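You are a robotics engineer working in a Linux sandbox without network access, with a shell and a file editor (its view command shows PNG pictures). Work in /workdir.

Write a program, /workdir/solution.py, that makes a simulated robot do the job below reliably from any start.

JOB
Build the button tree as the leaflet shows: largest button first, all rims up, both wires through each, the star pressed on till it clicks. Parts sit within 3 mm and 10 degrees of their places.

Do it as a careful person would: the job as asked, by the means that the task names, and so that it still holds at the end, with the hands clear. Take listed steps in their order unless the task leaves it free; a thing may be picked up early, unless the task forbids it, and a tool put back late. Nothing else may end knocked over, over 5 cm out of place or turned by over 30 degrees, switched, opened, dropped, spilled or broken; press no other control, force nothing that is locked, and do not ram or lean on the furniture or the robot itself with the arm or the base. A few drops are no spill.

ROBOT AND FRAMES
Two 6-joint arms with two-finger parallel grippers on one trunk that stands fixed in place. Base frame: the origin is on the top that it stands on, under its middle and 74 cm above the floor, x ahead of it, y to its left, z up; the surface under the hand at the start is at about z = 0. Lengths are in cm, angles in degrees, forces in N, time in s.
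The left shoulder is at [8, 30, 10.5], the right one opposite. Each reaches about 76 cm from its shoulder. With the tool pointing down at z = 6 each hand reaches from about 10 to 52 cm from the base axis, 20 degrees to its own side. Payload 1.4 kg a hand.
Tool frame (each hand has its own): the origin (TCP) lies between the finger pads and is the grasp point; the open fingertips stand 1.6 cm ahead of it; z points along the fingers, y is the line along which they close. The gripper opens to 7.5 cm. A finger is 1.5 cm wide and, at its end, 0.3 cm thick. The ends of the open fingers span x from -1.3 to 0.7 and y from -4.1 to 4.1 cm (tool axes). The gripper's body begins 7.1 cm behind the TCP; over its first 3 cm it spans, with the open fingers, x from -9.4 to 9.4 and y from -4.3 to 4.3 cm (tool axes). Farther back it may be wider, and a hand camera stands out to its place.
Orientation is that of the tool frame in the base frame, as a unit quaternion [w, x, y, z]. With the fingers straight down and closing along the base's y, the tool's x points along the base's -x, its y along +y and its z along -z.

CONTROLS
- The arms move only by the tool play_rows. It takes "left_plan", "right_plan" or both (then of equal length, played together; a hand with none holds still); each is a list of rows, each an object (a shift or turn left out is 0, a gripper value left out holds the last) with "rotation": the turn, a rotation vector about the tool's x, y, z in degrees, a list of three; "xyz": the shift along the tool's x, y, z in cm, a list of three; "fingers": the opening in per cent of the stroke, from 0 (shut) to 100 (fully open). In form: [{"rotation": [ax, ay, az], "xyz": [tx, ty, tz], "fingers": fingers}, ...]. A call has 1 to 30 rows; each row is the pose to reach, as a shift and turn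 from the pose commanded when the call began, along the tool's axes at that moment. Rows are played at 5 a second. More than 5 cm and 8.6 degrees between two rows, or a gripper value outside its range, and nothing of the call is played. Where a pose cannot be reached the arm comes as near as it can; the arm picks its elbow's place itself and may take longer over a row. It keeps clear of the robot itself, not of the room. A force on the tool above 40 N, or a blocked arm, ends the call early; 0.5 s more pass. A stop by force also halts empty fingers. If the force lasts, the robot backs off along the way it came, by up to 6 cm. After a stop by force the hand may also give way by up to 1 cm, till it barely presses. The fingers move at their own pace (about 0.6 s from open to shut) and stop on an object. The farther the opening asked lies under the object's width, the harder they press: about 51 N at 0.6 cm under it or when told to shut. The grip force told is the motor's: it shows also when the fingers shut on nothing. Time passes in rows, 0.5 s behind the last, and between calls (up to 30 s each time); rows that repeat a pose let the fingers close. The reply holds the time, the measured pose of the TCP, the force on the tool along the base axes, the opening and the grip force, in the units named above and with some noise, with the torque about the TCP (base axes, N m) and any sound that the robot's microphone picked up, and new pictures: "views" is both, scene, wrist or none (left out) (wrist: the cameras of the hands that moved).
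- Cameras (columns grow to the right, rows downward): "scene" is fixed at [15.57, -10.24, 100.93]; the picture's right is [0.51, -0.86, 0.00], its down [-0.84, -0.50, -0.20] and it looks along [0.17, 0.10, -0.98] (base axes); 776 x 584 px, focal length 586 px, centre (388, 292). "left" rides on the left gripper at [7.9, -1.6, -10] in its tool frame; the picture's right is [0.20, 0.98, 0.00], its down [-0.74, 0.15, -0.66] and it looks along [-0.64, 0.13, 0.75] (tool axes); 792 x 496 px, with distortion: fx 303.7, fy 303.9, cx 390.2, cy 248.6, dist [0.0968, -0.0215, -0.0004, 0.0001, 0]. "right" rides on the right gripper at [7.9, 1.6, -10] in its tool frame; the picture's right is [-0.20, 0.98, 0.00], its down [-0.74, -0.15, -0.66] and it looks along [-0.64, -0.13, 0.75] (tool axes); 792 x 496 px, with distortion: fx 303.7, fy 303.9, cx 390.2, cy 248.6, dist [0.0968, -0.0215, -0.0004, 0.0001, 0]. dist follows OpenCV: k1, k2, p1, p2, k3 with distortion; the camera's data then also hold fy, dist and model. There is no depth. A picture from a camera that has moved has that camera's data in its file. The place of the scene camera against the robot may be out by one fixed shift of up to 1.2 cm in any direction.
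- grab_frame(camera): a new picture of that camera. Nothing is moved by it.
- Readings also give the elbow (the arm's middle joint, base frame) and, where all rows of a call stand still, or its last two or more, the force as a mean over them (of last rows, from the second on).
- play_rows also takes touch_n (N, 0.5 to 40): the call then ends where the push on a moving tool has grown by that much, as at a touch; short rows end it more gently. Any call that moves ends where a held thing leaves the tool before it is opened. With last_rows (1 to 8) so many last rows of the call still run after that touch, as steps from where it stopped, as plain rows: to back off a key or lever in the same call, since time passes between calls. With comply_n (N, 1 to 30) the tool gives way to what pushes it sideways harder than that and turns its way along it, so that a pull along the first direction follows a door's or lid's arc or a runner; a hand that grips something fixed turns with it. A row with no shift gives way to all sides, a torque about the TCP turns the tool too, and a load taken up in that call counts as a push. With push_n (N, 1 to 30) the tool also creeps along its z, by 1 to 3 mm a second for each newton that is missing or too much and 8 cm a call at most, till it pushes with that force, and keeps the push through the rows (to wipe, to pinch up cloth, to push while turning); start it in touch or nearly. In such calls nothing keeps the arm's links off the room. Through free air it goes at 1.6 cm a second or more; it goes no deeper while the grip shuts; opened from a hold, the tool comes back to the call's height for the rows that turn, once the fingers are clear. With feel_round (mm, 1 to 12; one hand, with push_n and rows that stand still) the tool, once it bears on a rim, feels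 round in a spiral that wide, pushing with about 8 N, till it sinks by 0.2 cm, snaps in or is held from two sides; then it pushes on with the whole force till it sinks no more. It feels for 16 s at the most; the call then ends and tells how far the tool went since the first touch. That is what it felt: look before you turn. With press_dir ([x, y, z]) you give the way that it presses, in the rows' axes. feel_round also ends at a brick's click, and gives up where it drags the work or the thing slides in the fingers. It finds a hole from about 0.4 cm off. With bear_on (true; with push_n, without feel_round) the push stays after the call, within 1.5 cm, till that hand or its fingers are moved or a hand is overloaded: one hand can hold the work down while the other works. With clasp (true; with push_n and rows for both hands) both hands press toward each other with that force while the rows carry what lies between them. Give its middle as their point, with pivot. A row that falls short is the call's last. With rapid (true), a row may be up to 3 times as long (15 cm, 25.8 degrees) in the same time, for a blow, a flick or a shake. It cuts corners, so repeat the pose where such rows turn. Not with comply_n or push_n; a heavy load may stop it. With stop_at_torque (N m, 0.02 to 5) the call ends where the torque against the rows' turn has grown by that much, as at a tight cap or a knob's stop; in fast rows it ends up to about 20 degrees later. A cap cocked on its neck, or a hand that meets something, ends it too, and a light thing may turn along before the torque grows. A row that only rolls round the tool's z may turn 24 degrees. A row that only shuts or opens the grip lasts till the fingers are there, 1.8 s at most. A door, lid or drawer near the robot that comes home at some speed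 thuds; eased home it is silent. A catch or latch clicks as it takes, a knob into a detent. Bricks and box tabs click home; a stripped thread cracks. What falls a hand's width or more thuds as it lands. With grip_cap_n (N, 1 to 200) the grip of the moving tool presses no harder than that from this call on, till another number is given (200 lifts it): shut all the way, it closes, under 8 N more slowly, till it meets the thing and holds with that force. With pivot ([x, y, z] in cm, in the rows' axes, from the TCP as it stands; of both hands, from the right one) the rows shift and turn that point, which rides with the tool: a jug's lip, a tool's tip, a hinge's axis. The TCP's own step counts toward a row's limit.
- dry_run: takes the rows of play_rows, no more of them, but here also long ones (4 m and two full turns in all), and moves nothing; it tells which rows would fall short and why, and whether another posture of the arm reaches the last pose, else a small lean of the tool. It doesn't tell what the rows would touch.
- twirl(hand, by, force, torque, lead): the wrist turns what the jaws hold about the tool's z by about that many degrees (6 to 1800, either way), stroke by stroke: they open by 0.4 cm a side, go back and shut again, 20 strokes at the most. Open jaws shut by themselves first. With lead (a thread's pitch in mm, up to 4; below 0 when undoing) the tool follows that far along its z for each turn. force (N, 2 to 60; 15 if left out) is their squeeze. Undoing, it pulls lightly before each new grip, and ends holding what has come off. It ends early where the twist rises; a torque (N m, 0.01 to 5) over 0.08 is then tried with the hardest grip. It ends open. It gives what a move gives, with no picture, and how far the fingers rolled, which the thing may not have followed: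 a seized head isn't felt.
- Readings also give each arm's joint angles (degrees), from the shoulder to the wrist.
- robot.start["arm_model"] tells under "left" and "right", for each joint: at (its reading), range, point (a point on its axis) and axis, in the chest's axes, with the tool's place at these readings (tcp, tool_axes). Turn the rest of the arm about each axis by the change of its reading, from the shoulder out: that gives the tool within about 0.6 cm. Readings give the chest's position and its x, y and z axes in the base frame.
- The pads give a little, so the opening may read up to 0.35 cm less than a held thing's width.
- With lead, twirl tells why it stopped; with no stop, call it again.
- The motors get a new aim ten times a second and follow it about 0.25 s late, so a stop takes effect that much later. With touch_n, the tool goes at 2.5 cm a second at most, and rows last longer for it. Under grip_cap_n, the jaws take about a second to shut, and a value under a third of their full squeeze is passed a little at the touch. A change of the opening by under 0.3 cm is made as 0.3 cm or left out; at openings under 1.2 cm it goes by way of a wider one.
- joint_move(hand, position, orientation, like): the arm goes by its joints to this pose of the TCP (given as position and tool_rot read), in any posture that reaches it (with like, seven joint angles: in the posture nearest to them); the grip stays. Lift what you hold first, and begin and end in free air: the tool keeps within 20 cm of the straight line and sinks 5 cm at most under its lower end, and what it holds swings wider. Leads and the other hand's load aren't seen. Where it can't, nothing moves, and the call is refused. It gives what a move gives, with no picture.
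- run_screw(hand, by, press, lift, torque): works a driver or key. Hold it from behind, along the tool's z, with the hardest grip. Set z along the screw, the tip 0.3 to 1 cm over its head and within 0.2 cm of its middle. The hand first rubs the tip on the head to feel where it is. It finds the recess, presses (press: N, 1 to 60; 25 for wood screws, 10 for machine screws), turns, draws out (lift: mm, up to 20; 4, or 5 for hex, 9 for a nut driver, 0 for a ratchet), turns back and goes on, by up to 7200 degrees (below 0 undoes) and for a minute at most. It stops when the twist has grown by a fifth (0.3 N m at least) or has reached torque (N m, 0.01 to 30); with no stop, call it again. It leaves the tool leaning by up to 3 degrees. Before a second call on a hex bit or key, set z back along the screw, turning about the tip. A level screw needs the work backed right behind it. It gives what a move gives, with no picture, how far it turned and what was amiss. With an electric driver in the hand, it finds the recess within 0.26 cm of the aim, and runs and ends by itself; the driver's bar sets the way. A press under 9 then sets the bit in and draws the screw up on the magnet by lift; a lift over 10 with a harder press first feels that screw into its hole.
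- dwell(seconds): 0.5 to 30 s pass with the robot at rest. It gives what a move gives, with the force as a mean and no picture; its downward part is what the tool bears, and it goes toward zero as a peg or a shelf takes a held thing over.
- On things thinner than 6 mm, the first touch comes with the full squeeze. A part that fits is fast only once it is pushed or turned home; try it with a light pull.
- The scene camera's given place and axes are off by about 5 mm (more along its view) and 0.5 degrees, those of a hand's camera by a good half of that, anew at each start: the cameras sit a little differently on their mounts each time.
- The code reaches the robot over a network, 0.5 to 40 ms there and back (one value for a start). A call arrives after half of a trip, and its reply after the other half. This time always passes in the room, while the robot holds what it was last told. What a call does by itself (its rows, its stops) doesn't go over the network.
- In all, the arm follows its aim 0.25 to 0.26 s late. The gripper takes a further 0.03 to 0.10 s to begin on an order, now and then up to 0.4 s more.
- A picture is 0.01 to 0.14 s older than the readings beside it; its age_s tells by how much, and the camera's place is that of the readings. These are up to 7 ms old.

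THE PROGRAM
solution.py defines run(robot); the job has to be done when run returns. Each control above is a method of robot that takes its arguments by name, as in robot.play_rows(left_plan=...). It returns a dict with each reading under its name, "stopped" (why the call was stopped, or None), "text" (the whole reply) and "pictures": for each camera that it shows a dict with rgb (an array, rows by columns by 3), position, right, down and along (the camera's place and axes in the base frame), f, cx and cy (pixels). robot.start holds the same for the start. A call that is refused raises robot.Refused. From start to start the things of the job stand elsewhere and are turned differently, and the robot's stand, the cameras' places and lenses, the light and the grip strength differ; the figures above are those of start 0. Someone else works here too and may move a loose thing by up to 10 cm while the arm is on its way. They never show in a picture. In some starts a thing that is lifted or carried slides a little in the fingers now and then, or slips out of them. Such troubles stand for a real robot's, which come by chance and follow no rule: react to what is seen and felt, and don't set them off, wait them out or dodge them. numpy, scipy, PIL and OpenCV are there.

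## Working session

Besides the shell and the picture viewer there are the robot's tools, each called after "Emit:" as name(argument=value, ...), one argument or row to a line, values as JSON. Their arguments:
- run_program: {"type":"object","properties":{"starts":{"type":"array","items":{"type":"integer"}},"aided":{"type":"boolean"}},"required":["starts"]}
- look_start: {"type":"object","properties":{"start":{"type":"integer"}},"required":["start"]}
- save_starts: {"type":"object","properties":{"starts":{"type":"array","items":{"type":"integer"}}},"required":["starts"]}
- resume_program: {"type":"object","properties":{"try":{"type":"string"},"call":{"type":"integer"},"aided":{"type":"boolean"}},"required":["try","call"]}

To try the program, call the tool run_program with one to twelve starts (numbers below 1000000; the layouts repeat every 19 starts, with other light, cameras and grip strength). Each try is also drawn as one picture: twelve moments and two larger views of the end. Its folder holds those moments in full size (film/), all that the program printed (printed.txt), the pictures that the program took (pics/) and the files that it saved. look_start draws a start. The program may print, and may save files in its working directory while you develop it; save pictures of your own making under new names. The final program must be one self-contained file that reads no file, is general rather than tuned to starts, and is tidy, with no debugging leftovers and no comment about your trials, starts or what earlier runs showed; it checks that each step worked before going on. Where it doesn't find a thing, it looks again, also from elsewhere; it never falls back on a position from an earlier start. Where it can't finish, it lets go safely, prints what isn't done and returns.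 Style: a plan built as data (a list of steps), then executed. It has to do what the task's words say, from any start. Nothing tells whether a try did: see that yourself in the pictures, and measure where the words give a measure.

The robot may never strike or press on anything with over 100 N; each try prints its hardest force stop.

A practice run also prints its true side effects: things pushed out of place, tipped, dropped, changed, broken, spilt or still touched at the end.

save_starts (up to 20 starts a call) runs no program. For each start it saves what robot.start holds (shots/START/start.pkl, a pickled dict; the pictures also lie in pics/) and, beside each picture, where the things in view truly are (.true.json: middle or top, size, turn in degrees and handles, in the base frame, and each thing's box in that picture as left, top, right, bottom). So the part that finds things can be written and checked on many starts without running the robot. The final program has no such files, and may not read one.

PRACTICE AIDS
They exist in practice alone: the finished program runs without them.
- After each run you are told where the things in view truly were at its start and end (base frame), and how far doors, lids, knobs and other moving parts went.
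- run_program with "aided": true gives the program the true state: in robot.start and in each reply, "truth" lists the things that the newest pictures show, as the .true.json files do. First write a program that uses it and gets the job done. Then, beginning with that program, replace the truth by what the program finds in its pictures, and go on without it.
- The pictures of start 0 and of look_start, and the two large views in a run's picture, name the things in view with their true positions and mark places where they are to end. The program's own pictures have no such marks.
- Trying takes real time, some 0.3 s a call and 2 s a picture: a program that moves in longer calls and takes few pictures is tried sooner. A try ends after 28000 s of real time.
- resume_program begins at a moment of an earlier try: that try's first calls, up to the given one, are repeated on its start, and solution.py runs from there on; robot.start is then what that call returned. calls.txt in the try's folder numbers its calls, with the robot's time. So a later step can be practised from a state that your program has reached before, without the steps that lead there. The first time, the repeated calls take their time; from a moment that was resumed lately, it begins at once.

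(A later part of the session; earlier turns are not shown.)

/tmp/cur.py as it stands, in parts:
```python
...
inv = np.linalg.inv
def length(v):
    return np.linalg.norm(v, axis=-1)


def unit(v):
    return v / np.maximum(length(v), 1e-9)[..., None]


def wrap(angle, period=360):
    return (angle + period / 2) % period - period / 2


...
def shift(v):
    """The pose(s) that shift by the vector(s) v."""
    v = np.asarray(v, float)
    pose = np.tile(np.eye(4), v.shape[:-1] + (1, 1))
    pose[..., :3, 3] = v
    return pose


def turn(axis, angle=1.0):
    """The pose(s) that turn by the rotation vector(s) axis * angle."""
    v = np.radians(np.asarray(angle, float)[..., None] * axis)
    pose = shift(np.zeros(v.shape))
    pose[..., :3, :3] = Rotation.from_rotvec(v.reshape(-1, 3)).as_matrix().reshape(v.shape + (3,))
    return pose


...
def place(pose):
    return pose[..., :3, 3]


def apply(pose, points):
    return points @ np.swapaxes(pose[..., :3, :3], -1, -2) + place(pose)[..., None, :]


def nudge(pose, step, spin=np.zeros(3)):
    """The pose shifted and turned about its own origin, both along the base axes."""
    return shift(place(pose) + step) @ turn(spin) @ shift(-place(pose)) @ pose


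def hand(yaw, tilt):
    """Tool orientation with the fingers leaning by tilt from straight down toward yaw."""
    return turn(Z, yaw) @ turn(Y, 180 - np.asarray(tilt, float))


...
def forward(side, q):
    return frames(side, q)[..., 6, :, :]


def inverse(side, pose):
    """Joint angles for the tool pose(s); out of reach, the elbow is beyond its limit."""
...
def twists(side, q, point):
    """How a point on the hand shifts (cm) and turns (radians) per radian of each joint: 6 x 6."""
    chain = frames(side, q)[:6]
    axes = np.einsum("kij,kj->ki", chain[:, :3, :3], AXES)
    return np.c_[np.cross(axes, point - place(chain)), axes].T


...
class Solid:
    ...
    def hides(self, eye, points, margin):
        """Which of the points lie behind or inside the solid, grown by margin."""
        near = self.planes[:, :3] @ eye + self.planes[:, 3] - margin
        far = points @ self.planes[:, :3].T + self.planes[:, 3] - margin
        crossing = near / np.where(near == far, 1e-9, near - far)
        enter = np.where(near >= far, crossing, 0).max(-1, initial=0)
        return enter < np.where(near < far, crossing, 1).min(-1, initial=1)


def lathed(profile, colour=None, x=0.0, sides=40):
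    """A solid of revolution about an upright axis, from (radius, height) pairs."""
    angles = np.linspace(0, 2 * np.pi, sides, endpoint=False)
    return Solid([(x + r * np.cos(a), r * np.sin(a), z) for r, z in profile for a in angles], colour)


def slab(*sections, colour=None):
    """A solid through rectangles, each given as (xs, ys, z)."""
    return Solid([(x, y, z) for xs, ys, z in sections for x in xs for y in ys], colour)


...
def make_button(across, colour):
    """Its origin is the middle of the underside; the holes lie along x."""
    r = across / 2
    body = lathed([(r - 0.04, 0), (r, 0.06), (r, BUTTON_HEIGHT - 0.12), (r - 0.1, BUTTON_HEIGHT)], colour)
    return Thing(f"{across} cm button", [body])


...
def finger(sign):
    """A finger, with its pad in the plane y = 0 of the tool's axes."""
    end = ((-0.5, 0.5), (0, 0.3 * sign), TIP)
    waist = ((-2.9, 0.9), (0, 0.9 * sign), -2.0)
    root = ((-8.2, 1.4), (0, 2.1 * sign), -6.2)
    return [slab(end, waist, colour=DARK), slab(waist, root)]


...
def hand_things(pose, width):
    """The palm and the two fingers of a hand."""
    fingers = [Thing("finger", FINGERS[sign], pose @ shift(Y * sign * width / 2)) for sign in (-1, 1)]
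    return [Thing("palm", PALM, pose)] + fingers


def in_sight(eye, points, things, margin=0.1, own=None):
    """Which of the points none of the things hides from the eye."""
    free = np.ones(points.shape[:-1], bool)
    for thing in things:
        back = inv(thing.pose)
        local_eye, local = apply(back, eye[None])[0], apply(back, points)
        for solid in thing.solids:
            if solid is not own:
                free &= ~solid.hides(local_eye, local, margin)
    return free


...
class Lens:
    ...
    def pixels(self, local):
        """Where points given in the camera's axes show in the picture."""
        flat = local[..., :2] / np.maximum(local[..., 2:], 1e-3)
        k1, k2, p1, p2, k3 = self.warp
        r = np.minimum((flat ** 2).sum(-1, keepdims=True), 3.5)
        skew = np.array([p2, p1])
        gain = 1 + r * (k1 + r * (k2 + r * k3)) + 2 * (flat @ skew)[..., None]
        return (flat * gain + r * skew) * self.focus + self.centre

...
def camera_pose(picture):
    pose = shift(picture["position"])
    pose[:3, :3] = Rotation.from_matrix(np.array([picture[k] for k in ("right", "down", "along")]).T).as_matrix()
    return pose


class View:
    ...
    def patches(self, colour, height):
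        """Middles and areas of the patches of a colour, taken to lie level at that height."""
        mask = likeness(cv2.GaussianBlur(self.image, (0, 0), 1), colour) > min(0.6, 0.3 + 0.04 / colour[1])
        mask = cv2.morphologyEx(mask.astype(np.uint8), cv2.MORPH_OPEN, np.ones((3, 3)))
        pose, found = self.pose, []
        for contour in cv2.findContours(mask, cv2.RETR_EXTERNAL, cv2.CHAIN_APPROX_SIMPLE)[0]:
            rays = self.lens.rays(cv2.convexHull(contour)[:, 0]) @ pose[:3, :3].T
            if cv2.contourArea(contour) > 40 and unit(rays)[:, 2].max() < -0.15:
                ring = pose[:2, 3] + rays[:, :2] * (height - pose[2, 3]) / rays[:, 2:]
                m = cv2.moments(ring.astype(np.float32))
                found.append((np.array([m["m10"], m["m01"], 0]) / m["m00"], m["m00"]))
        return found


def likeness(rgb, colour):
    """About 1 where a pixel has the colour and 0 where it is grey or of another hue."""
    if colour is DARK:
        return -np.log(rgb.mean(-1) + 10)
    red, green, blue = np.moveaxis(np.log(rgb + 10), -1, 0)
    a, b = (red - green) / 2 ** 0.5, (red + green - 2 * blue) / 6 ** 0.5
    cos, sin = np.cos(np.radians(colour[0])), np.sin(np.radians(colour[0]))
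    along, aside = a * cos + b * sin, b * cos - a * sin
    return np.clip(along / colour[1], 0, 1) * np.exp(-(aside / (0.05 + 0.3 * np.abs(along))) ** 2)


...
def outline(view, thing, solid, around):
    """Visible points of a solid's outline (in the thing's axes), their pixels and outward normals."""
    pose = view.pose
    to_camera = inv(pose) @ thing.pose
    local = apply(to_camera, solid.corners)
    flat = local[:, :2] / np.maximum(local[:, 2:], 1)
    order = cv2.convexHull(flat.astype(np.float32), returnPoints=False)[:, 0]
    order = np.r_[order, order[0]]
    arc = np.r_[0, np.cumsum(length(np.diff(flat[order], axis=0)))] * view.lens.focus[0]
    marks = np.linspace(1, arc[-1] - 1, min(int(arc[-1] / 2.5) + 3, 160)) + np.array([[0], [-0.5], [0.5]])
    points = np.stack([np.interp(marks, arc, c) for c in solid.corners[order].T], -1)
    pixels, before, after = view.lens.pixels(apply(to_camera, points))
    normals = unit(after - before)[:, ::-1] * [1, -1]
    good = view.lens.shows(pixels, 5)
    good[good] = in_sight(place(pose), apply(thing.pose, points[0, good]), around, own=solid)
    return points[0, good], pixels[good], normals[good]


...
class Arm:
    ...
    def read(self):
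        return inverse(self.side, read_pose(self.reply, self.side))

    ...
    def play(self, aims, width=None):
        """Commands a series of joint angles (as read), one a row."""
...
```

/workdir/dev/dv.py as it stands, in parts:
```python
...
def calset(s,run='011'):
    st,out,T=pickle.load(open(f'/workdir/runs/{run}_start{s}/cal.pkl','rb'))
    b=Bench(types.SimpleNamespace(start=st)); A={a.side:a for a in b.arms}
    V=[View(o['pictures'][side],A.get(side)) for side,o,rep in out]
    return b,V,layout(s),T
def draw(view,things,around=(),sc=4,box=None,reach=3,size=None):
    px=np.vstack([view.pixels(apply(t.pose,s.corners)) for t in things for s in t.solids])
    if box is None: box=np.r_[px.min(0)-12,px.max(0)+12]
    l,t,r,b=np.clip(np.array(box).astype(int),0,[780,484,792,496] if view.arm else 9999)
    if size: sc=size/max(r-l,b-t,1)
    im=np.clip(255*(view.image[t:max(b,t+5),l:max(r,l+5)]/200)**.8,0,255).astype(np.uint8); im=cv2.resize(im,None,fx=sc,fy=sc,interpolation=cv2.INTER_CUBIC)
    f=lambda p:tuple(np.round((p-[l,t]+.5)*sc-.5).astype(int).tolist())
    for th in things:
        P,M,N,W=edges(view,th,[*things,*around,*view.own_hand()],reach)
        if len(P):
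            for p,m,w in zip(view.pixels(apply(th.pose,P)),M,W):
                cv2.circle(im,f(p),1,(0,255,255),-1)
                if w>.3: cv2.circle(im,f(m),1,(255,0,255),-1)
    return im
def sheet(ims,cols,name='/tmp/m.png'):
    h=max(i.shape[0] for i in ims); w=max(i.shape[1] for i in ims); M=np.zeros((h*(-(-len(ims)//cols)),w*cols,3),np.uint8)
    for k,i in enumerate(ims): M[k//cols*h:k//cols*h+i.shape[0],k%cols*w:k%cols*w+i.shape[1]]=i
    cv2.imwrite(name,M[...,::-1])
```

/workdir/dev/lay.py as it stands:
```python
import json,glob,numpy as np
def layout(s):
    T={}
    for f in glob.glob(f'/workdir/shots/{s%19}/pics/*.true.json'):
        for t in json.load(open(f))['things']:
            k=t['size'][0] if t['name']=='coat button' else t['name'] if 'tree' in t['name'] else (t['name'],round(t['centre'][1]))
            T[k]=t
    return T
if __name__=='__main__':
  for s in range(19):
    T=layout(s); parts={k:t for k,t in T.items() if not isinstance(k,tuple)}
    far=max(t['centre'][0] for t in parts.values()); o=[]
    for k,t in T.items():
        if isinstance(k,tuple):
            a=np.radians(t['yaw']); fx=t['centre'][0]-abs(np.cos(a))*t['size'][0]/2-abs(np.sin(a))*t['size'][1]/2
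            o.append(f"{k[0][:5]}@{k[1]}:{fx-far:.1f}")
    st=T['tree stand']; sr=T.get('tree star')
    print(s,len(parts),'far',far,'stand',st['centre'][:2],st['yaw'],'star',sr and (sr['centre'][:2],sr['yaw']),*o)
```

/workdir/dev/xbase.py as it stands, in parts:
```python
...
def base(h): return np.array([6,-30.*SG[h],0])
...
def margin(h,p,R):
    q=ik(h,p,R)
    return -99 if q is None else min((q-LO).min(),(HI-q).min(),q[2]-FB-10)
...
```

View /tmp/m.png

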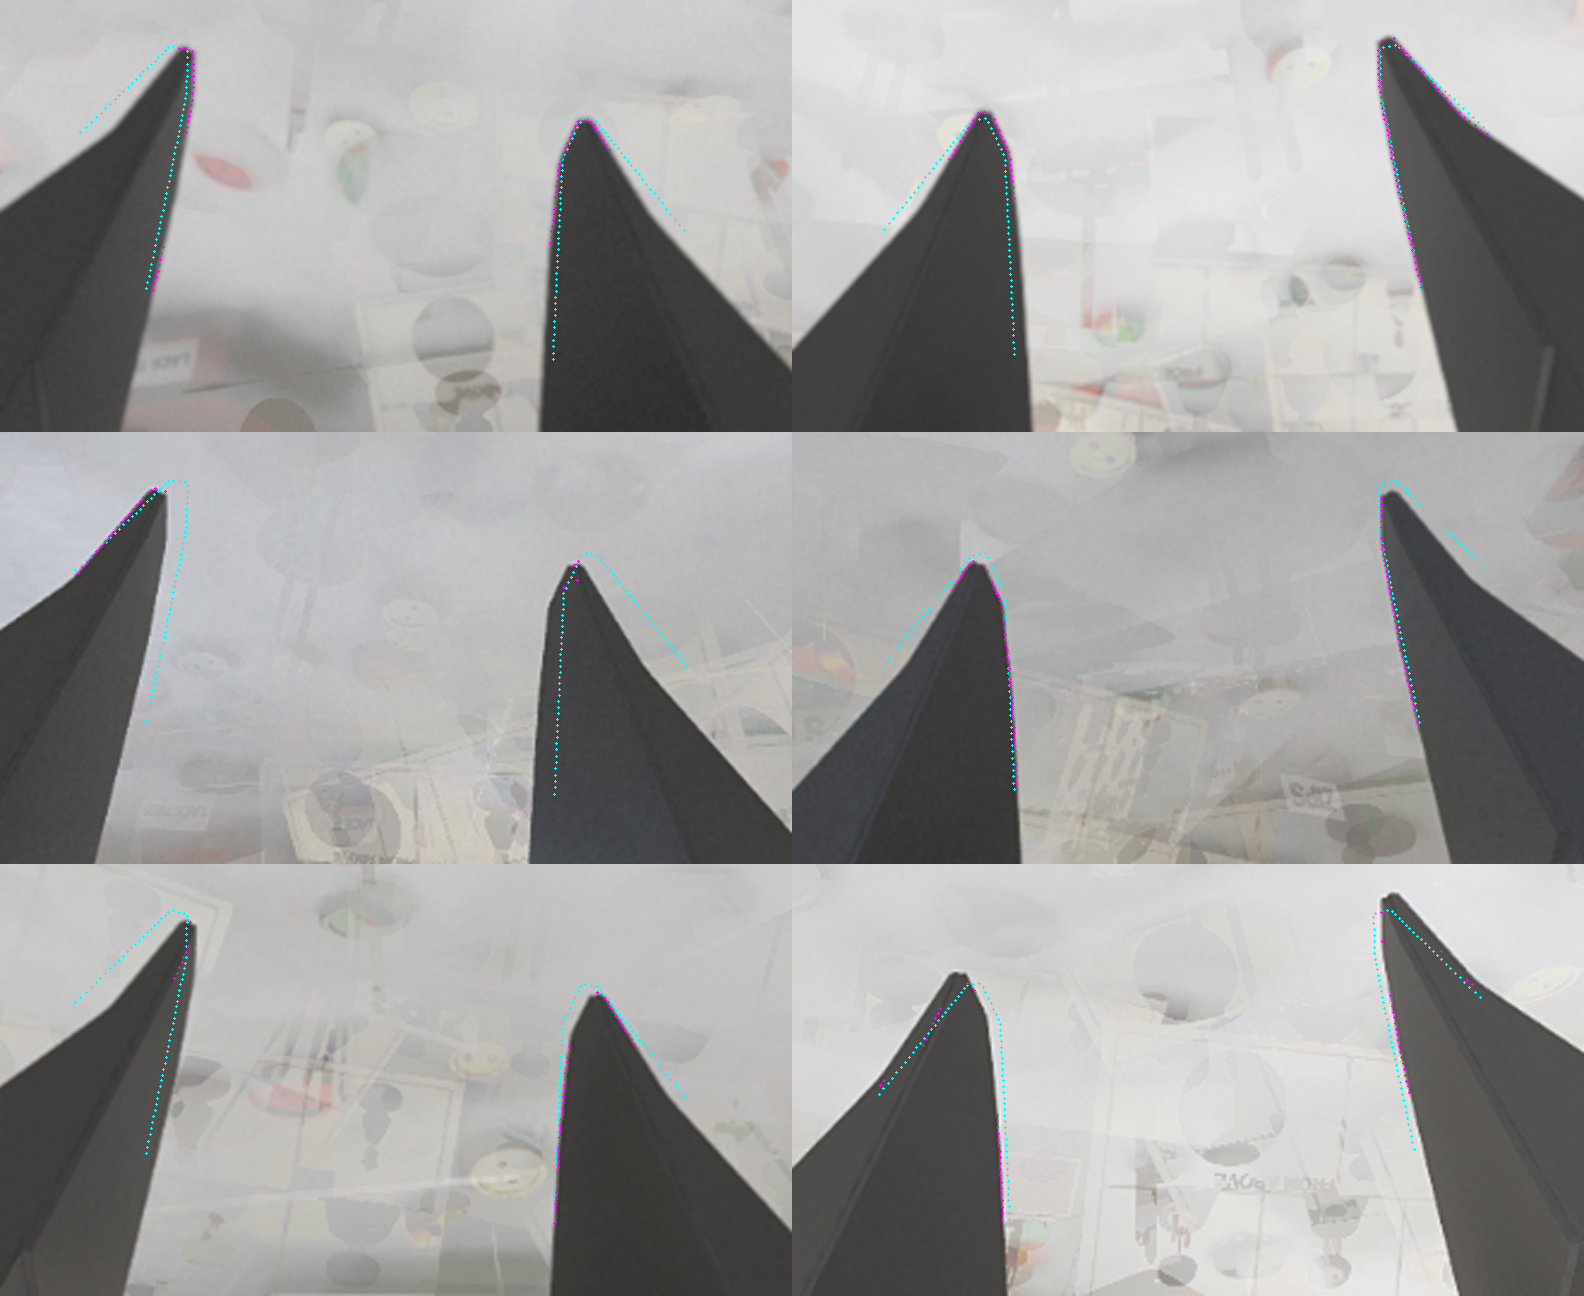

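```bash
cd /workdir/dev && cp p2.py p2_old.py && cat > p2.py <<'E'


# ------------------------------------------------------------------ shapes

# Colours are (hue, strength) in the plane of log colour ratios.
RED, WOOD, BRASS, GOLD, DARK = (27, 0.55), (62, 0.45), (77, 0.55), (78, 0.75), (0, 0)
BUTTONS = {5.8: (154, 0.40), 5.3: (140, 0.45), 4.8: (197, 0.55), 4.3: (27, 0.80),
           3.8: (156, 0.47), 3.2: (75, 0.14), 2.6: (132, 0.43)}
HOLE_OFFSET, REEL_TOP, WIRE_TOP = 0.6, 6.25, 12.9
TIP = 1.6  # from the grasp point to the fingertips


class Solid:
    """A convex piece of a thing.  Its outline is looked for only if it has a colour; slop is its play."""

    def __init__(self, corners, colour=None, slop=0.0):
        self.corners, self.colour, self.slop = np.array(corners, float), colour, slop
        self.planes = np.unique(ConvexHull(self.corners).equations.round(5), axis=0)

    def hides(self, eye, points, margin):
        """Which of the points lie behind or inside the solid, grown by margin."""
        near = self.planes[:, :3] @ eye + self.planes[:, 3] - margin
        far = points @ self.planes[:, :3].T + self.planes[:, 3] - margin
        crossing = near / np.where(near == far, 1e-9, near - far)
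        enter = np.where(near >= far, crossing, 0).max(-1, initial=0)
        return enter < np.where(near < far, crossing, 1).min(-1, initial=1)


def ring(radius, height, x=0.0, count=40):
    angles = np.linspace(0, 2 * np.pi, count, endpoint=False)
    return np.c_[x + radius * np.cos(angles), radius * np.sin(angles), np.full(count, height)]


def lathed(profile, colour=None, x=0.0, sides=40):
    """A solid of revolution about an upright axis, from (radius, height) pairs."""
    return Solid(np.vstack([ring(r, z, x, sides) for r, z in profile]), colour)


def slab(*sections, colour=None):
    """A solid through rectangles, each given as (xs, ys, z)."""
    return Solid([(x, y, z) for xs, ys, z in sections for x in xs for y in ys], colour)


def holes(height):
    return np.vstack([ring(0.1, height, x, 6) for x in (-HOLE_OFFSET, HOLE_OFFSET)])


class Thing:
    """Solids that move together.  The origin is the middle of the underside; holes and wires lie along x."""

    lying, lying_yaws, lying_doubt = np.eye(4), [0], np.zeros(6)

    def __init__(self, name, solids, pose=None):
        self.name, self.solids, self.pose = name, solids, pose

    def at(self, pose):
        twin = copy.copy(self)
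        twin.pose = pose
        return twin

    def mark_score(self, rgb):
        return likeness(rgb, DARK)


class Button(Thing):
    height = 0.8

    def __init__(self, across, colour):
        r = across / 2
        body = lathed([(r - 0.04, 0), (r, 0.06), (r, self.height - 0.12), (r - 0.1, self.height)], colour)
        super().__init__(f"{across} cm button", [body])
        self.across, self.radius, self.area, self.marks = across, r, np.pi * r * (r + 0.4), holes(0.6)


class Star(Thing):
    height, across, radius, area, marks = 4.4, 2.4, 2.4, 11.0, holes(0)
    lying = shift([0, 1.7, 1.45]) @ turn(X, 103)
    lying_yaws, lying_doubt = range(0, 360, 45), np.array([0, 0, 0.1, 6, 6, 30])

    def __init__(self, foot=1.4, middle=2.5, outer=1.9, inner=0.9, half=0.45, r=1.2):
        kite = [(0, 0), (0.588 * inner, 0.809 * inner), (0, outer), (-0.588 * inner, 0.809 * inner)]
        point = np.array([(x, y, z) for x, z in kite for y in (-half, half)])
        points = [Solid(apply(shift(Z * middle) @ turn(Y, 72 * k), point), GOLD) for k in range(5)]
        super().__init__("star", [lathed([(r, 0), (r, foot)], GOLD)] + points)


class Stand(Thing):
    radius, area = 5.0, 85.0
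    marks = np.array([(x, 0, z) for x in (-HOLE_OFFSET, HOLE_OFFSET) for z in np.arange(7, 12.6, 0.5)])

    def __init__(self):
        super().__init__("stand", [lathed([(5, 0), (5, 1.05), (4.85, 1.2), (2, 1.5)], RED),
                                   lathed([(2.09, REEL_TOP - 0.5), (2.09, REEL_TOP - 0.05)], WOOD),
                                   lathed([(1.7, 1.5), (1.7, REEL_TOP - 0.5)], sides=16)])

    def add_wires(self):
        wire = [(0.135, REEL_TOP), (0.135, WIRE_TOP - 0.25), (0.03, WIRE_TOP)]
        self.solids = self.solids + [lathed(wire, BRASS, x, 12) for x in (-HOLE_OFFSET, HOLE_OFFSET)]

    def mark_score(self, rgb):
        return likeness(rgb, BRASS)


def finger(sign, x0=-0.5, x1=0.5, t0=0.27, x2=-2.5, x3=0.85, t1=0.55, z1=-1.3):
    """A finger, with its pad in the plane y = 0 of the tool's axes."""
    end = ((x0, x1), (0, t0 * sign), TIP)
    waist = ((x2, x3), (0, t1 * sign), z1)
    root = ((-8.2, 1.4), (0, 2.1 * sign), -6.2)
    return [slab(end, waist, colour=DARK), slab(waist, root)]


FINGERS = {sign: finger(sign) for sign in (-1, 1)}
PALM = [slab(((-9.4, 1.2), (-4.3, 4.3), -6.2), ((-9.4, 1.2), (-4.3, 4.3), -10)),
        lathed([(3.2, -10), (3.2, -19)], x=-4.4, sides=8)]


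def hand_things(pose, width):
    """The palm and the two fingers of a hand."""
    fingers = [Thing("finger", FINGERS[sign], pose @ shift(Y * sign * width / 2)) for sign in (-1, 1)]
    return [Thing("palm", PALM, pose)] + fingers


def in_sight(eye, points, things, margin=0.1, own=None):
    """Which of the points none of the things hides from the eye."""
    free = np.ones(points.shape[:-1], bool)
    for thing in things:
        back = inv(thing.pose)
        local_eye, local = apply(back, eye[None])[0], apply(back, points)
        for solid in thing.solids:
            if solid is not own:
                free &= ~solid.hides(local_eye, local, margin)
    return free


# ---------------------------------------------------------------- pictures

class Lens:
    def __init__(self, picture):
        self.focus = np.array([picture["f"], picture.get("fy", picture["f"])])
        self.centre = np.array([picture["cx"], picture["cy"]])
        self.warp = np.array(picture.get("dist", np.zeros(5)), float)
        self.size = np.array(picture["rgb"].shape[1::-1])

    def pixels(self, local):
        """Where points given in the camera's axes show in the picture."""
        flat = local[..., :2] / np.maximum(local[..., 2:], 1e-3)
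        k1, k2, p1, p2, k3 = self.warp
        r = np.minimum((flat ** 2).sum(-1, keepdims=True), 3.5)
        skew = np.array([p2, p1])
        gain = 1 + r * (k1 + r * (k2 + r * k3)) + 2 * (flat @ skew)[..., None]
        return (flat * gain + r * skew) * self.focus + self.centre

    def rays(self, pixels):
        flat = cv2.undistortPoints(((pixels - self.centre) / self.focus).reshape(-1, 1, 2), np.eye(3), self.warp)
        return np.c_[flat[:, 0], np.ones(len(flat))]

    def shows(self, pixels, border):
        return ((pixels > border) & (pixels < self.size - 1 - border)).all(-1)


def camera_pose(picture):
    pose = shift(picture["position"])
    pose[:3, :3] = Rotation.from_matrix(np.array([picture[k] for k in ("right", "down", "along")]).T).as_matrix()
    return pose


class View:
    """A hand camera's picture with its grey balanced.  Its pose follows the arm's offsets and its own play."""

    def __init__(self, picture, arm):
        rgb = picture["rgb"].astype(np.float32) + 1
        light = rgb.mean(2)
        bright = light >= np.median(light)
        self.image = rgb / np.median(rgb[bright] / light[bright, None], 0)
        self.arm, self.lens, self.width = arm, arm.lens, arm.width
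        self.read = inverse(arm.side, camera_pose(picture) @ inv(arm.told_mount))
        self.play = np.zeros(6)
        self.matches = {}

    @property
    def q(self):
        return self.read + self.arm.offsets + self.play

    @property
    def tool(self):
        return forward(self.arm.side, self.q)

    @property
    def pose(self):
        return self.tool @ self.arm.mount

    def own_hand(self):
        return hand_things(self.tool, self.width)

    def pixels(self, points):
        return self.lens.pixels(apply(inv(self.pose), points))

    def sample(self, pixels):
        flat = pixels.reshape(len(pixels), -1, 2).astype(np.float32)
        colours = cv2.remap(self.image, flat, None, cv2.INTER_LINEAR, borderMode=cv2.BORDER_REPLICATE)
        return colours.reshape(pixels.shape[:-1] + (3,))

    def patches(self, colour, height):
        """Middles and areas of the patches of a colour, taken to lie level at that height."""
        mask = likeness(cv2.GaussianBlur(self.image, (0, 0), 1), colour) > min(0.6, 0.3 + 0.04 / colour[1])
        mask = cv2.morphologyEx(mask.astype(np.uint8), cv2.MORPH_OPEN, np.ones((3, 3)))
        pose, found = self.pose, []
        for contour in cv2.findContours(mask, cv2.RETR_EXTERNAL, cv2.CHAIN_APPROX_SIMPLE)[0]:
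            rays = self.lens.rays(cv2.convexHull(contour)[:, 0]) @ pose[:3, :3].T
            if cv2.contourArea(contour) > 60 and unit(rays)[:, 2].max() < -0.25:
                outer = pose[:2, 3] + rays[:, :2] * (height - pose[2, 3]) / rays[:, 2:]
                m = cv2.moments(outer.astype(np.float32))
                found.append((np.array([m["m10"], m["m01"], 0]) / m["m00"], m["m00"]))
        return found


def likeness(rgb, colour):
    """About 1 where a pixel has the colour and 0 where it is grey or of another hue."""
    if colour is DARK:
        return -np.log(rgb.mean(-1) + 10)
    red, green, blue = np.moveaxis(np.log(rgb + 10), -1, 0)
    a, b = (red - green) / 2 ** 0.5, (red + green - 2 * blue) / 6 ** 0.5
    cos, sin = np.cos(np.radians(colour[0])), np.sin(np.radians(colour[0]))
    along, aside = a * cos + b * sin, b * cos - a * sin
    return np.clip(along / colour[1], 0, 1) * np.exp(-(aside / (0.05 + 0.3 * np.abs(along))) ** 2)


# ------------------------------------------------- fitting shapes to pictures

def outline(lens, eye, thing, solid, around):
    """Visible points of a solid's outline (in the thing's axes), their pixels and outward normals."""
    to_camera = inv(eye) @ thing.pose
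    local = apply(to_camera, solid.corners)
    flat = local[:, :2] / np.maximum(local[:, 2:], 1)
    order = cv2.convexHull(flat.astype(np.float32), returnPoints=False)[:, 0]
    order = np.r_[order, order[0]]
    arc = np.r_[0, np.cumsum(length(np.diff(flat[order], axis=0)))] * lens.focus[0]
    marks = np.linspace(1, arc[-1] - 1, min(int(arc[-1] / 2.5) + 3, 160)) + np.array([[0], [-0.5], [0.5]])
    points = np.stack([np.interp(marks, arc, c) for c in solid.corners[order].T], -1)
    pixels, before, after = lens.pixels(apply(to_camera, points))
    normals = unit(after - before)[:, ::-1] * [1, -1]
    good = lens.shows(pixels, 5)
    good[good] = in_sight(place(eye), apply(thing.pose, points[0, good]), around, own=solid)
    return points[0, good], pixels[good], normals[good]


def edges(view, thing, around, reach):
    """For each solid in sight: outline points, where their edges show within reach pixels, normals, clearness."""
    eye, steps, found = view.pose, np.arange(-reach - 3, reach + 3.1, 0.5), {}
    for solid in thing.solids:
        points, pixels, normals = outline(view.lens, eye, thing, solid, around) if solid.colour else ([],) * 3
        if not len(points):
            continue
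        lines = pixels[:, None] + steps[:, None] * normals[:, None]
        along = normals[:, None, ::-1] * [1, -1]
        colours = np.mean([view.sample(lines + k * along) for k in (-1, 0, 1)], 0)
        slope = length(gaussian_filter1d(colours, 1.2, 1, order=1)) / (colours.mean(2) + 40) ** 0.5
        like = likeness(colours, solid.colour)
        fade = np.clip(np.roll(like, 3, 1) - np.roll(like, -4, 1), 0, 0.5)
        peak = (slope >= np.roll(slope, 1, 1)) & (slope > np.roll(slope, -1, 1)) & (np.abs(steps) <= reach)
        best = (peak * slope ** 0.5 * fade * np.exp(-(steps / reach) ** 2)).argmax(1).clip(1, len(steps) - 2)
        rows = np.arange(len(points))
        a, b, c = (slope[rows, best + k] for k in (-1, 0, 1))
        miss = steps[best] + 0.25 * np.clip((a - c) / np.minimum(a - 2 * b + c, -1e-9), -1, 1)
        clear = peak[rows, best] * np.minimum(fade[rows, best] / 0.25, 1) * np.minimum(b / 0.25, 1)
        found[solid] = points, pixels + miss[:, None] * normals, normals, clear
    return found


def evidence(lens, eye, thing, matches, scale):
    """Normal equations (6 x 7) for a thing's shift and turn in one view, and how many of its points agree."""
    equations, count, agree = np.zeros((7, 7)), 0, 0
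    for solid, (points, pixels, normals, clear) in matches.items():
        world = apply(thing.pose, points)
        probes = lens.pixels(apply(inv(eye), world + 0.01 * np.eye(4, 3, -1)[:, None]))
        miss, *beside = ((probes - pixels) * normals).sum(-1)
        push = (np.array(beside) - miss).T / 0.01
        rows = np.c_[push, np.cross(world - place(thing.pose), push), miss, normals, np.ones(len(miss))]
        full = rows.T @ (rows * (clear / (scale ** 2 + miss ** 2))[:, None])
        # The whole outline may be shifted and grown a little without telling anything about the pose.
        slop = 0.15 + solid.slop * length(push).mean()
        shared = full[7:, 7:] + np.diag(1 / np.array([slop, slop, 0.3]) ** 2)
        equations += full[:7, :7] - full[:7, 7:] @ np.linalg.solve(shared, full[7:, :7])
        count, agree = count + len(miss), agree + (clear * (np.abs(miss) < 1.2)).sum()
    return equations[:6], count, agree


def fit(views, doubts, around=(), reaches=(6, 4, 3, 2), play=0.0, learn=0.0, afresh=True):
    """Moves things till their outlines lie on the edges in the views (those found earlier, unless afresh).

    doubts maps each thing to how far it may be off: x, y, z and the turns about them.  play and
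    learn are the degrees by which the joints may be off in one view and in all views of an arm.
    Returns, for each view and thing, how many outline points are in sight and how many of them agree.
    """
    arms = list({view.arm: 0 for view in views})
    spreads = {**doubts, **{view: [play] * 6 for view in views}, **{arm: [learn] * 6 for arm in arms}}
    slot = {key: np.arange(6 * k, 6 * k + 6) for k, key in enumerate(spreads)}
    stiffness = 1 / np.maximum(np.concatenate(list(spreads.values())), 1e-5) ** 2
    moved = np.zeros(len(stiffness))
    per_degree = np.diag(np.r_[1, 1, 1, np.radians([1, 1, 1])])
    tally = np.zeros((len(views), len(doubts), 2))
    for reach in reaches:
        for view in views if afresh else ():
            hiding = [*doubts, *around, *view.own_hand()]
            view.matches.update({thing.name: edges(view, thing, hiding, reach) for thing in doubts})
        for scale in (reach / 2, reach / 3.5):
            normal, pull = np.diag(stiffness), stiffness * moved
            for i, view in enumerate(views):
                eye = view.pose
                for j, thing in enumerate(doubts):
                    if view.matches.get(thing.name):
                        equations, *tally[i, j] = evidence(view.lens, eye, thing, view.matches[thing.name], scale)
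                        joints = -np.radians(twists(view.arm.side, view.q, place(thing.pose)))
                        lever, columns = np.c_[per_degree, joints, joints], np.r_[slot[thing], slot[view], slot[view.arm]]
                        normal[np.ix_(columns, columns)] += lever.T @ equations[:, :6] @ lever
                        pull[columns] += lever.T @ equations[:, 6]
            step = -np.linalg.solve(normal, pull)
            moved += step
            for thing in doubts:
                thing.pose = nudge(thing.pose, *step[slot[thing]].reshape(2, 3))
            for view in views:
                view.play = view.play + step[slot[view]]
            for arm in arms:
                arm.offsets = arm.offsets + step[slot[arm]]
    return tally


def share(tally):
    """The share of the outline points that agree; too few points count against it."""
    return tally[..., 1] / (tally[..., 0] + 8)


def spot(view, thing, doubt, around=()):
    """Where the thing lies on the table in a view, or None; doubt is the view's own, in cm and degrees."""
    best, found, matches = 0.5, None, None
    for middle, area in view.patches(thing.solids[0].colour, 0.7):
        if 0.5 < area / thing.area < 1.7 and -8 < middle[0] < 64 and abs(middle[1]) < 54:
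            for yaw in thing.lying_yaws:
                twin = thing.at(shift(middle) @ turn(Z, yaw) @ thing.lying)
                doubts = {twin: thing.lying_doubt + [3, 3, doubt, 1.5 * doubt, 1.5 * doubt, 0]}
                score = share(fit([view], doubts, around, (2 * thing.radius + 2, 5, 3, 2)))[0, 0]
                if score > best:
                    best, found, matches = score, twin, view.matches[thing.name]
    view.matches[thing.name] = matches
    if found:
        found.score = best
    return found


def face_marks(views, thing, around=()):
    """Turns a thing about its own axis till its holes or wires lie where they show; returns how clearly they do."""
    angles = np.arange(0, 180, 1.0)
    world = apply(thing.pose @ turn(Z, angles), thing.marks)
    total = np.zeros(len(angles))
    for view in views:
        pixels = view.pixels(world)
        usable = view.lens.shows(pixels, 2) & in_sight(place(view.pose), world, [*around, *view.own_hand()])
        total += (thing.mark_score(view.sample(pixels)) * usable.all(0)).mean(1)
    total = gaussian_filter1d(total, 2, mode="wrap")
    thing.pose = thing.pose @ turn(Z, wrap(angles[total.argmax()], 180))
    return (total.max() - np.median(total)) / len(views)
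E
python3 - <<'E'
import re
s=open('/workdir/dev/dv.py').read()
s=s.replace("V=[View(o['pictures'][side],A.get(side)) for side,o,rep in out]","V=[View(o['pictures'][side],A[side]) for side,o,rep in out if side in A]")
s=s.replace("""        P,M,N,W=edges(view,th,[*things,*around,*view.own_hand()],reach)
        if len(P):
""","""        for P,M,N,W in edges(view,th,[*things,*around,*view.own_hand()],reach).values():
""")
s+='''
def kinds(): return {**{d:Button(d,c) for d,c in BUTTONS.items()},'tree star':Star(),'tree stand':Stand()}
'''
open('/workdir/dev/dv.py','w').write(s)
E
cat > t3.py <<'E'
from dv import *
def calib(s,verbose=True):
    b,V,T,_=calset(s); K=kinds(); del K['tree star']; t0=time.time(); seen={k:[] for k in K}; bad=[]
    for v in V:
        for k,th in K.items():
            f=spot(v,th,2.)
            if f:
                seen[k].append(place(f.pose))
                if k in T and length(place(f.pose)[:2]-T[k]['centre'][:2])>6: bad.append((k,round(f.score,2),round(f.pose[2,3],1)))
    t1=time.time()
    D={K[k].at(shift(np.median(p,0)*[1,1,0])):[5,5,0,0,0,0] for k,p in seen.items() if p}; names=[k for k,p in seen.items() if p]
    t=fit(V,D,reaches=(60,30,15,8,4,2,2),play=.15,learn=2,afresh=False)
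    E=np.array([place(th.pose)[:2]-T[k]['centre'][:2] for k,th in zip(names,D) if k in T])
    if verbose: print(s,'n',[len(p) for p in seen.values()],'bad',bad,'inl',(share(t)>.45).sum(0),'\n   err',E.mean(0),length(E),'play',np.std([v.play for v in V],0),'t',round(t1-t0,1),round(time.time()-t1,1),'\n   ',*[a.offsets for a in b.arms])
    return b,V,T,dict(zip(names,D)),t
if __name__=='__main__':
  for s in map(int,sys.argv[1:]): calib(s)
E
export OMP_NUM_THREADS=1; (python3 t3.py 0 1 2 3 4 5 > /tmp/o1 2>&1 & python3 t3.py 6 7 8 9 10 11 > /tmp/o2 2>&1; wait); cat /tmp/o1 /tmp/o2 | sed 's/np.float64//g'
```

```text
0 n [13, 13, 6, 9, 9, 9, 10, 13] bad [(5.8, (0.86), (-1.5)), (5.3, (0.83), (2.4)), (5.8, (0.86), (-0.6)), (5.8, (0.91), (-2.3)), (5.8, (0.84), (-3.4)), (5.8, (0.86), (-2.9)), (5.3, (0.87), (2.2)), (3.8, (0.62), (0.7)), (5.3, (0.87), (2.3)), (5.8, (0.84), (0.5)), (4.8, (0.72), (1.6)), (3.8, (0.7), (0.5)), (2.6, (0.68), (0.8)), (5.3, (0.8), (1.8)), (3.8, (0.5), (0.6)), (5.8, (0.8), (-0.9)), (5.8, (0.88), (-0.7)), (5.8, (0.84), (-0.7))] inl [ 0  9  6  9  7  9  9 13] 
   err [-0.63  3.53] [27.86  0.71  0.72  0.81  0.71  0.8   0.71  0.74] play [0.34 0.23 0.27 0.24 0.31 0.15] t 2.3 0.3 
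    [-0.43  0.12 -0.04  3.25  2.2   1.02] [-0.8  -0.24  0.14  3.06  1.35  0.4 ]
1 n [9, 9, 9, 8, 10, 10, 12, 14] bad [(4.3, (0.82), (-1.0)), (4.3, (0.69), (0.3)), (5.8, (0.92), (-2.6)), (4.3, (0.69), (1.3)), (3.8, (0.6), (5.7)), (5.3, (0.89), (1.3)), (4.3, (0.52), (-0.3)), (5.8, (0.89), (-1.7)), (3.8, (0.69), (3.4)), (5.8, (0.8), (-1.3)), (3.8, (0.72), (4.4)), (5.3, (0.92), (1.2)), (5.8, (0.91), (-2.2)), (5.8, (0.89), (-2.1)), (3.8, (0.89), (5.5)), (4.3, (0.71), (2.1)), (5.8, (0.77), (-1.7)), (5.3, (0.74), (0.1)), (3.8, (0.69), (3.3)), (5.8, (0.91), (-2.1))] inl [ 0  6  9  0  0 10 12 14] 
   err [4.12 0.56] [20.55  0.56  0.55 52.17 33.05  0.71  0.68  0.6 ] play [0.11 0.16 0.15 0.14 0.14 0.11] t 1.7 0.3 
    [ 0.21  0.46 -1.02  0.86  1.22 -3.65] [ 0.31  0.17 -0.9  -0.   -1.01  0.48]
2 n [7, 10, 7, 9, 10, 9, 5, 14] bad [(5.8, (0.89), (-2.8)), (3.8, (0.88), (4.7)), (4.3, (0.79), (1.4)), (2.6, (0.58), (2.6)), (5.8, (0.86), (-3.0)), (4.3, (0.75), (0.7)), (3.8, (0.86), (3.6)), (4.3, (0.79), (0.2)), (3.2, (0.51), (3.1)), (3.2, (0.71), (0.7)), (3.8, (0.59), (4.4)), (5.8, (0.91), (-1.2)), (4.8, (0.68), (0.6)), (5.8, (0.91), (-1.0)), (5.3, (0.53), (-1.7)), (5.3, (0.91), (-4.6)), (4.3, (0.81), (1.7)), (5.8, (0.9), (-1.9)), (3.8, (0.8), (2.3)), (5.8, (0.9), (-1.3)), (3.8, (0.63), (3.7))] inl [ 0  8  7  5  0  7  4 14] 
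   err [ 0.7  -3.08] [11.97  0.66  1.04  0.38 33.32  0.89  0.42  0.72] play [0.33 0.21 0.22 0.19 0.28 0.15] t 1.7 0.3 
    [-2.65  0.67 -1.67  0.58  3.82 -1.64] [-0.9   0.42 -0.47  2.08 -2.21  0.89]
3 n [12, 12, 7, 7, 12, 8, 8, 14] bad [(5.8, (0.88), (-1.6)), (5.8, (0.88), (-1.7)), (5.3, (0.76), (1.2)), (5.8, (0.88), (-1.6)), (5.8, (0.87), (-1.2)), (5.3, (0.86), (2.6)), (5.3, (0.89), (2.3)), (5.8, (0.83), (0.0)), (5.8, (0.9), (-1.3)), (5.8, (0.89), (-1.0)), (5.3, (0.85), (1.9)), (5.8, (0.85), (0.5)), (2.6, (0.55), (0.8))] inl [ 1  8  7  7 11  8  7 14] 
   err [-1.94  4.6 ] [40.22  0.29  0.19  0.39  0.38  0.4   0.24  0.43] play [0.18 0.16 0.23 0.31 0.25 0.11] t 1.7 0.3 
    [ 0.04  0.41  0.36  0.85  0.94 -0.8 ] [-0.44 -0.33  1.3   0.83  0.04 -2.3 ]
4 n [4, 4, 7, 9, 7, 4, 6, 13] bad [(5.8, (0.88), (-3.2)), (3.2, (0.59), (-2.5)), (4.3, (0.68), (-2.1)), (5.8, (0.86), (-1.1)), (5.3, (0.89), (2.4)), (5.3, (0.84), (1.4))] inl [ 2  0  7  8  5  3  6 13] 
   err [ 3.71 -2.59] [ 2.57 33.82  1.65  1.71  0.86  0.87  1.86] play [0.31 0.21 0.3  0.37 0.3  0.2 ] t 1.4 0.2 
    [ 4.2   0.84 -0.56  4.42 -0.09  1.42] [ 3.27  0.94 -0.79 -4.13 -0.07  0.87]
5 n [12, 13, 8, 6, 8, 11, 10, 14] bad [(4.3, (0.79), (1.3)), (5.8, (0.89), (-2.6)), (4.3, (0.55), (0.2)), (3.8, (0.75), (4.7)), (3.8, (0.75), (6.2)), (5.8, (0.88), (-2.3)), (5.8, (0.94), (-1.1)), (3.8, (0.59), (0.9)), (5.8, (0.86), (-1.1)), (5.3, (0.86), (2.1)), (5.8, (0.9), (-0.7)), (5.3, (0.9), (1.6)), (3.8, (0.79), (5.1)), (5.3, (0.92), (2.1)), (4.8, (0.75), (0.7)), (5.8, (0.93), (-1.3)), (5.3, (0.88), (0.2)), (3.8, (0.74), (3.3)), (3.2, (0.55), (3.5)), (5.3, (0.9), (1.0)), (5.8, (0.61), (-1.5)), (5.3, (0.63), (-2.1)), (5.8, (0.85), (-0.1)), (4.8, (0.76), (1.2))] inl [ 0  7  8  4  0 10 10 14] 
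   err [0.26 1.74] [27.71  0.57  0.56  0.58 13.87  0.77  0.68  0.68] play [0.27 0.21 0.17 0.25 0.25 0.17] t 1.7 0.3 
    [-0.22  0.32 -0.32  0.13 -1.96 -0.61] [-0.19  0.41 -0.15  1.19 -2.95  0.94]
6 n [12, 12, 7, 14, 10, 5, 8, 12] bad [(4.3, (0.8), (0.6)), (5.3, (0.88), (1.4)), (4.3, (0.76), (2.0)), (5.8, (0.93), (-2.3)), (3.8, (0.6), (3.5)), (5.3, (0.84), (2.2)), (5.3, (0.83), (1.8)), (5.8, (0.91), (-2.1)), (4.3, (0.79), (3.4)), (5.3, (0.9), (1.8)), (5.3, (0.91), (2.2)), (5.8, (0.81), (0.6)), (5.8, (0.8), (-1.5)), (4.8, (0.68), (0.6)), (5.8, (0.89), (-0.5)), (4.8, (0.78), (2.2)), (4.3, (0.52), (0.2)), (3.8, (0.76), (1.9)), (5.3, (0.87), (0.5)), (3.8, (0.72), (3.0)), (5.3, (0.87), (3.1))] inl [ 7  6  7 10  8  5  8 12] 
   err [ 2.01 -4.67] [ 1.23 38.41  0.78  1.13  0.64  1.18  0.76  0.92] play [0.22 0.14 0.23 0.2  0.24 0.11] t 2.2 0.3 
    [-0.52 -0.15  0.55  0.9  -0.25 -2.24] [-2.11 -0.14  0.99  3.8   0.6   0.19]
7 n [11, 11, 8, 12, 8, 8, 11, 14] bad [(4.3, (0.64), (-1.2)), (5.8, (0.92), (-2.3)), (4.3, (0.78), (0.6)), (5.3, (0.81), (0.5)), (5.8, (0.89), (-2.4)), (3.8, (0.61), (2.5)), (5.8, (0.89), (-2.3)), (4.3, (0.74), (1.1)), (3.8, (0.88), (5.3)), (5.8, (0.93), (-1.4)), (5.3, (0.89), (1.1)), (4.3, (0.56), (0.8)), (3.8, (0.75), (5.4)), (4.3, (0.76), (1.2)), (3.8, (0.89), (5.5)), (5.3, (0.83), (0.4)), (3.8, (0.72), (3.9)), (3.2, (0.55), (1.0)), (5.8, (0.85), (-1.4)), (5.8, (0.75), (-1.9)), (5.8, (0.88), (-2.7)), (3.8, (0.88), (4.9))] inl [ 0  8  8  7  0  7 11 14] 
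   err [0.65 4.11] [44.49  1.01  1.19  1.   16.12  1.1   1.21  0.98] play [0.27 0.15 0.26 0.21 0.18 0.3 ] t 1.8 0.3 
    [-0.15  0.41 -0.66 -1.13  1.69 -0.45] [-0.03  0.29 -0.52 -0.86 -0.98  0.31]
8 n [4, 5, 1, 10, 4, 7, 10, 14] bad [(4.3, (0.8), (2.7)), (4.3, (0.77), (2.4)), (3.8, (0.88), (4.4)), (4.3, (0.71), (-0.2)), (5.3, (0.9), (1.8)), (4.3, (0.79), (-0.0)), (3.2, (0.51), (5.3)), (5.8, (0.83), (-2.6)), (4.3, (0.59), (0.4)), (5.8, (0.92), (-1.9)), (4.3, (0.78), (3.3))] inl [ 0  4  1  1  3  6 10 14] 
   err [5.82 5.48] [23.29  0.67  0.53 42.15  0.69  0.64  0.72  0.61] play [0.15 0.14 0.16 0.19 0.17 0.13] t 1.4 0.2 
    [ 0.22  0.05 -0.09  0.35  1.    0.8 ] [-0.62  0.62 -0.86  0.05  2.03  1.34]
9 n [10, 7, 11, 6, 7, 10, 13, 13] bad [(4.3, (0.8), (1.1)), (5.8, (0.91), (-2.1)), (5.8, (0.8), (-2.4)), (3.8, (0.7), (2.8)), ('tree stand', (0.83), (-1.8)), (5.8, (0.8), (-0.9)), ('tree stand', (0.85), (0.0)), (3.8, (0.62), (3.6)), ('tree stand', (0.9), (-1.0)), (5.8, (0.89), (-2.0)), ('tree stand', (0.87), (-1.3)), (4.3, (0.78), (0.8)), (3.2, (0.53), (1.8)), ('tree stand', (0.86), (-1.5)), ('tree stand', (0.92), (0.2)), (5.8, (0.88), (-1.3)), ('tree stand', (0.82), (-0.2)), (5.8, (0.89), (-1.5)), (5.8, (0.92), (-1.8)), ('tree stand', (0.86), (-0.3)), ('tree stand', (0.83), (-0.8)), (5.8, (0.93), (-1.3)), ('tree stand', (0.87), (-0.9)), (3.8, (0.78), (2.0)), ('tree stand', (0.82), (-0.5))] inl [ 0  7 11  4  4  9 13 11] 
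   err [0.91 1.11] [22.3   1.19  1.76  0.9   1.41  1.31  1.68 11.53] play [0.22 0.23 0.13 0.24 0.22 0.1 ] t 1.6 0.3 
    [-1.31  1.09 -2.02 -0.9   1.77 -0.6 ] [-0.91  0.2  -0.27  0.5  -2.47 -0.02]
10 n [13, 13, 6, 9, 11, 10, 13, 14] bad [(5.8, (0.9), (-2.7)), (5.3, (0.77), (0.3)), (3.8, (0.66), (2.4)), (5.8, (0.93), (-2.3)), (5.3, (0.82), (0.1)), (3.8, (0.72), (4.7)), (5.8, (0.89), (-3.1)), (4.3, (0.73), (-0.1)), (5.3, (0.87), (2.8)), (5.3, (0.87), (2.2)), (5.3, (0.84), (1.7)), (5.8, (0.61), (0.7)), (3.8, (0.64), (-0.0)), (5.8, (0.87), (0.1)), (5.8, (0.84), (-1.1))] inl [ 7  8  6  8  8 10 13 14] 
   err [ 0.3  -0.46] [0.8  0.59 1.03 0.46 0.48 0.77 0.61 0.33] play [0.16 0.18 0.2  0.17 0.21 0.2 ] t 1.9 0.4 
    [-1.49  0.9  -1.49  0.39  0.75  1.3 ] [-0.63  0.33  0.39  2.1  -1.2  -0.17]
11 n [4, 3, 2, 5, 7, 7, 6, 12] bad [(5.8, (0.83), (-1.8)), (5.8, (0.91), (-0.7)), (4.3, (0.81), (2.8)), (3.2, (0.5), (4.1)), (5.8, (0.6), (-2.7)), (5.3, (0.78), (-2.0)), (5.8, (0.94), (-1.1)), (4.3, (0.81), (4.0))] inl [ 0  2  2  0  6  5  6 12] 
   err [-1.65  2.11] [13.5   1.52  1.38  5.38  1.41  1.52  1.42  1.41] play [0.31 0.25 0.2  0.28 0.31 0.15] t 1.4 0.2 
    [0.08 0.24 0.23 4.07 1.64 0.69] [ 0.13  0.32  1.69  3.13 -0.51 -0.9 ]
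```

```bash
cd /workdir/dev && python3 - <<'E'
s=open('p2.py').read()
s=s.replace("view.matches.update({thing.name: edges(","view.matches.update({thing: edges(").replace("if view.matches.get(thing.name):","if view.matches.get(thing):").replace("view.matches[thing.name], scale)","view.matches[thing], scale)")
a=s.index("def spot("); b=s.index("def face_marks")
s=s[:a]+'''def spot(view, thing, doubt=0.3, around=()):
    """The thing where it lies on the table in a view, or None; doubt is how far off the table may be (cm)."""
    best, found = 0.55, None
    for middle, area in view.patches(thing.solids[0].colour, 0.7):
        if 0.5 < area / thing.area < 1.7 and -8 < middle[0] < 58 and abs(middle[1]) < 54:
            for yaw in thing.lying_yaws:
                twin = thing.at(shift(middle) @ turn(Z, yaw) @ thing.lying)
                doubts = thing.lying_doubt + [3, 3, doubt, 2 * doubt, 2 * doubt, 0]
                score = share(fit([view], {twin: doubts}, around, (2 * thing.radius + 2, 5, 3, 2)))[0, 0]
                if score > best and (np.abs(twin.pose - thing.lying)[2, 2:] < [0.1, 2.5 * doubts[2]]).all():
                    best, found = score, twin
    if found: found.score = best
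    return found


'''+s[b:]
open('p2.py','w').write(s)
E
cat >> dv.py <<'E'
def shape_fit(build,p,items,doubt,steps=5,dp=.03,prior=.3,around=lambda v:v.own_hand(),reach=3):
    """items: [view,pose]; linearised joint fit of shape params (poses eliminated per item)."""
    p0=p=np.array(p,float)
    for it in range(steps):
        N=np.eye(len(p)+1)/prior**2; g=np.r_[p-p0,0]/prior**2; base=build(*p); alt=[build(*(p+dp*e)) for e in np.eye(len(p))]; R=[]
        for item in items:
            v=item[0]; th=base.at(item[1]); fit([v],{th:doubt},reaches=(reach+1,reach,2)); item[1]=th.pose; rows=[]
            for so,(P,M,Nn,W) in v.matches[th].items():
                k=base.solids.index(so); X0=apply(th.pose,P); pr=v.pixels(X0+.01*np.eye(4,3,-1)[:,None]); miss,*bs=((pr-M)*Nn).sum(-1); push=(np.array(bs)-miss).T/.01
                # support-function change of the outline along each normal
                def sup(s): return (v.pixels(apply(th.pose,s.corners))[None]*Nn[:,None]).sum(-1)
                c=so.corners; d=np.stack([a.solids[k].corners-c for a in alt],-1)/dp
                S=sup(so); px=v.pixels(apply(th.pose,c)); dist=length(px[None]-pr[0][:,None]); w=np.exp((S-S.max(1,keepdims=True))/.5)/(dist+.5); w/=w.sum(1,keepdims=True)
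                J=np.einsum('ni,ij,njp->np',push,th.pose[:3,:3],np.einsum('nc,cjp->njp',w,d))
                rows.append(np.c_[push,np.radians(np.cross(X0-place(th.pose),push)),J,np.ones(len(miss)),miss,W/(.36+miss**2)])
            if not rows: continue
            A=np.vstack(rows); w=A[:,-1]/4; A=A[:,:-1]; F=A.T@(A*w[:,None]); F[:6,:6]+=np.diag(1/np.maximum(doubt,1e-4)**2); F=F[6:,6:]-F[6:,:6]@np.linalg.solve(F[:6,:6],F[:6,6:]); N+=F[:-1,:-1]; g+=F[:-1,-1]; R.append(A[w>.1,-1])
        d=-np.linalg.solve(N,g); p=p+d[:-1]; R=np.concatenate(R); print('p',p,'shrink px %.2f'%-d[-1],'res %.2f %.2f'%(np.median(R),R.std()),len(R))
    print('sd',np.sqrt(np.diag(inv(N))))
    return p
E
cat > /tmp/a.py <<'E'
import sys; sys.path.insert(0,'/workdir/dev')
from dv import *
items=[]
def build(*p):
    so=[]
    for sg in (-1,1):
        for k in finger(sg,*p): so.append(Solid(k.corners+Y*sg*3.75,k.colour))
    return Thing('f',so)
for s in range(12):
    b,V,T,_=calset(s)
    for vs in (V[:8],V[8:16]):
        v=vs[0]; v.image=np.percentile([w.image for w in vs],80,axis=0).astype(np.float32); v.own_hand=lambda:[]
        th=build().at(v.tool); fit([v],{th:[.4]*3+[0]*3},reaches=(14,10,6,3)); items.append([v,th.pose])
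p=shape_fit(build,[-.5,.5,.27,-2.5,.85,.55],items,np.array([.3]*3+[.3]*3),steps=3)
D=np.array([place(inv(v.tool)@P) for v,P in items]); print(D[::2].mean(0),D[1::2].mean(0),D.std(0),np.abs(D).max(0))
sheet([draw(v,[build(*p).at(P)],box=(230,170,560,320),sc=2.4) for v,P in items[:4]],2)
E
OMP_NUM_THREADS=1 python3 /tmp/a.py
```

```text
p [-0.52  0.55  0.27 -2.81  0.72  0.68] shrink px -0.10 res -0.59 0.46 2306
p [-0.54  0.58  0.26 -2.81  0.74  0.68] shrink px -0.09 res -0.13 0.24 2737
p [-0.53  0.6   0.26 -2.8   0.76  0.67] shrink px -0.10 res -0.09 0.22 2750
sd [0.06 0.06 0.02 0.06 0.06 0.03 0.24]
[-0.14 -0.01 -0.04] [ 0.01 -0.01 -0.11] [0.25 0.11 0.22] [0.54 0.31 0.53]
```

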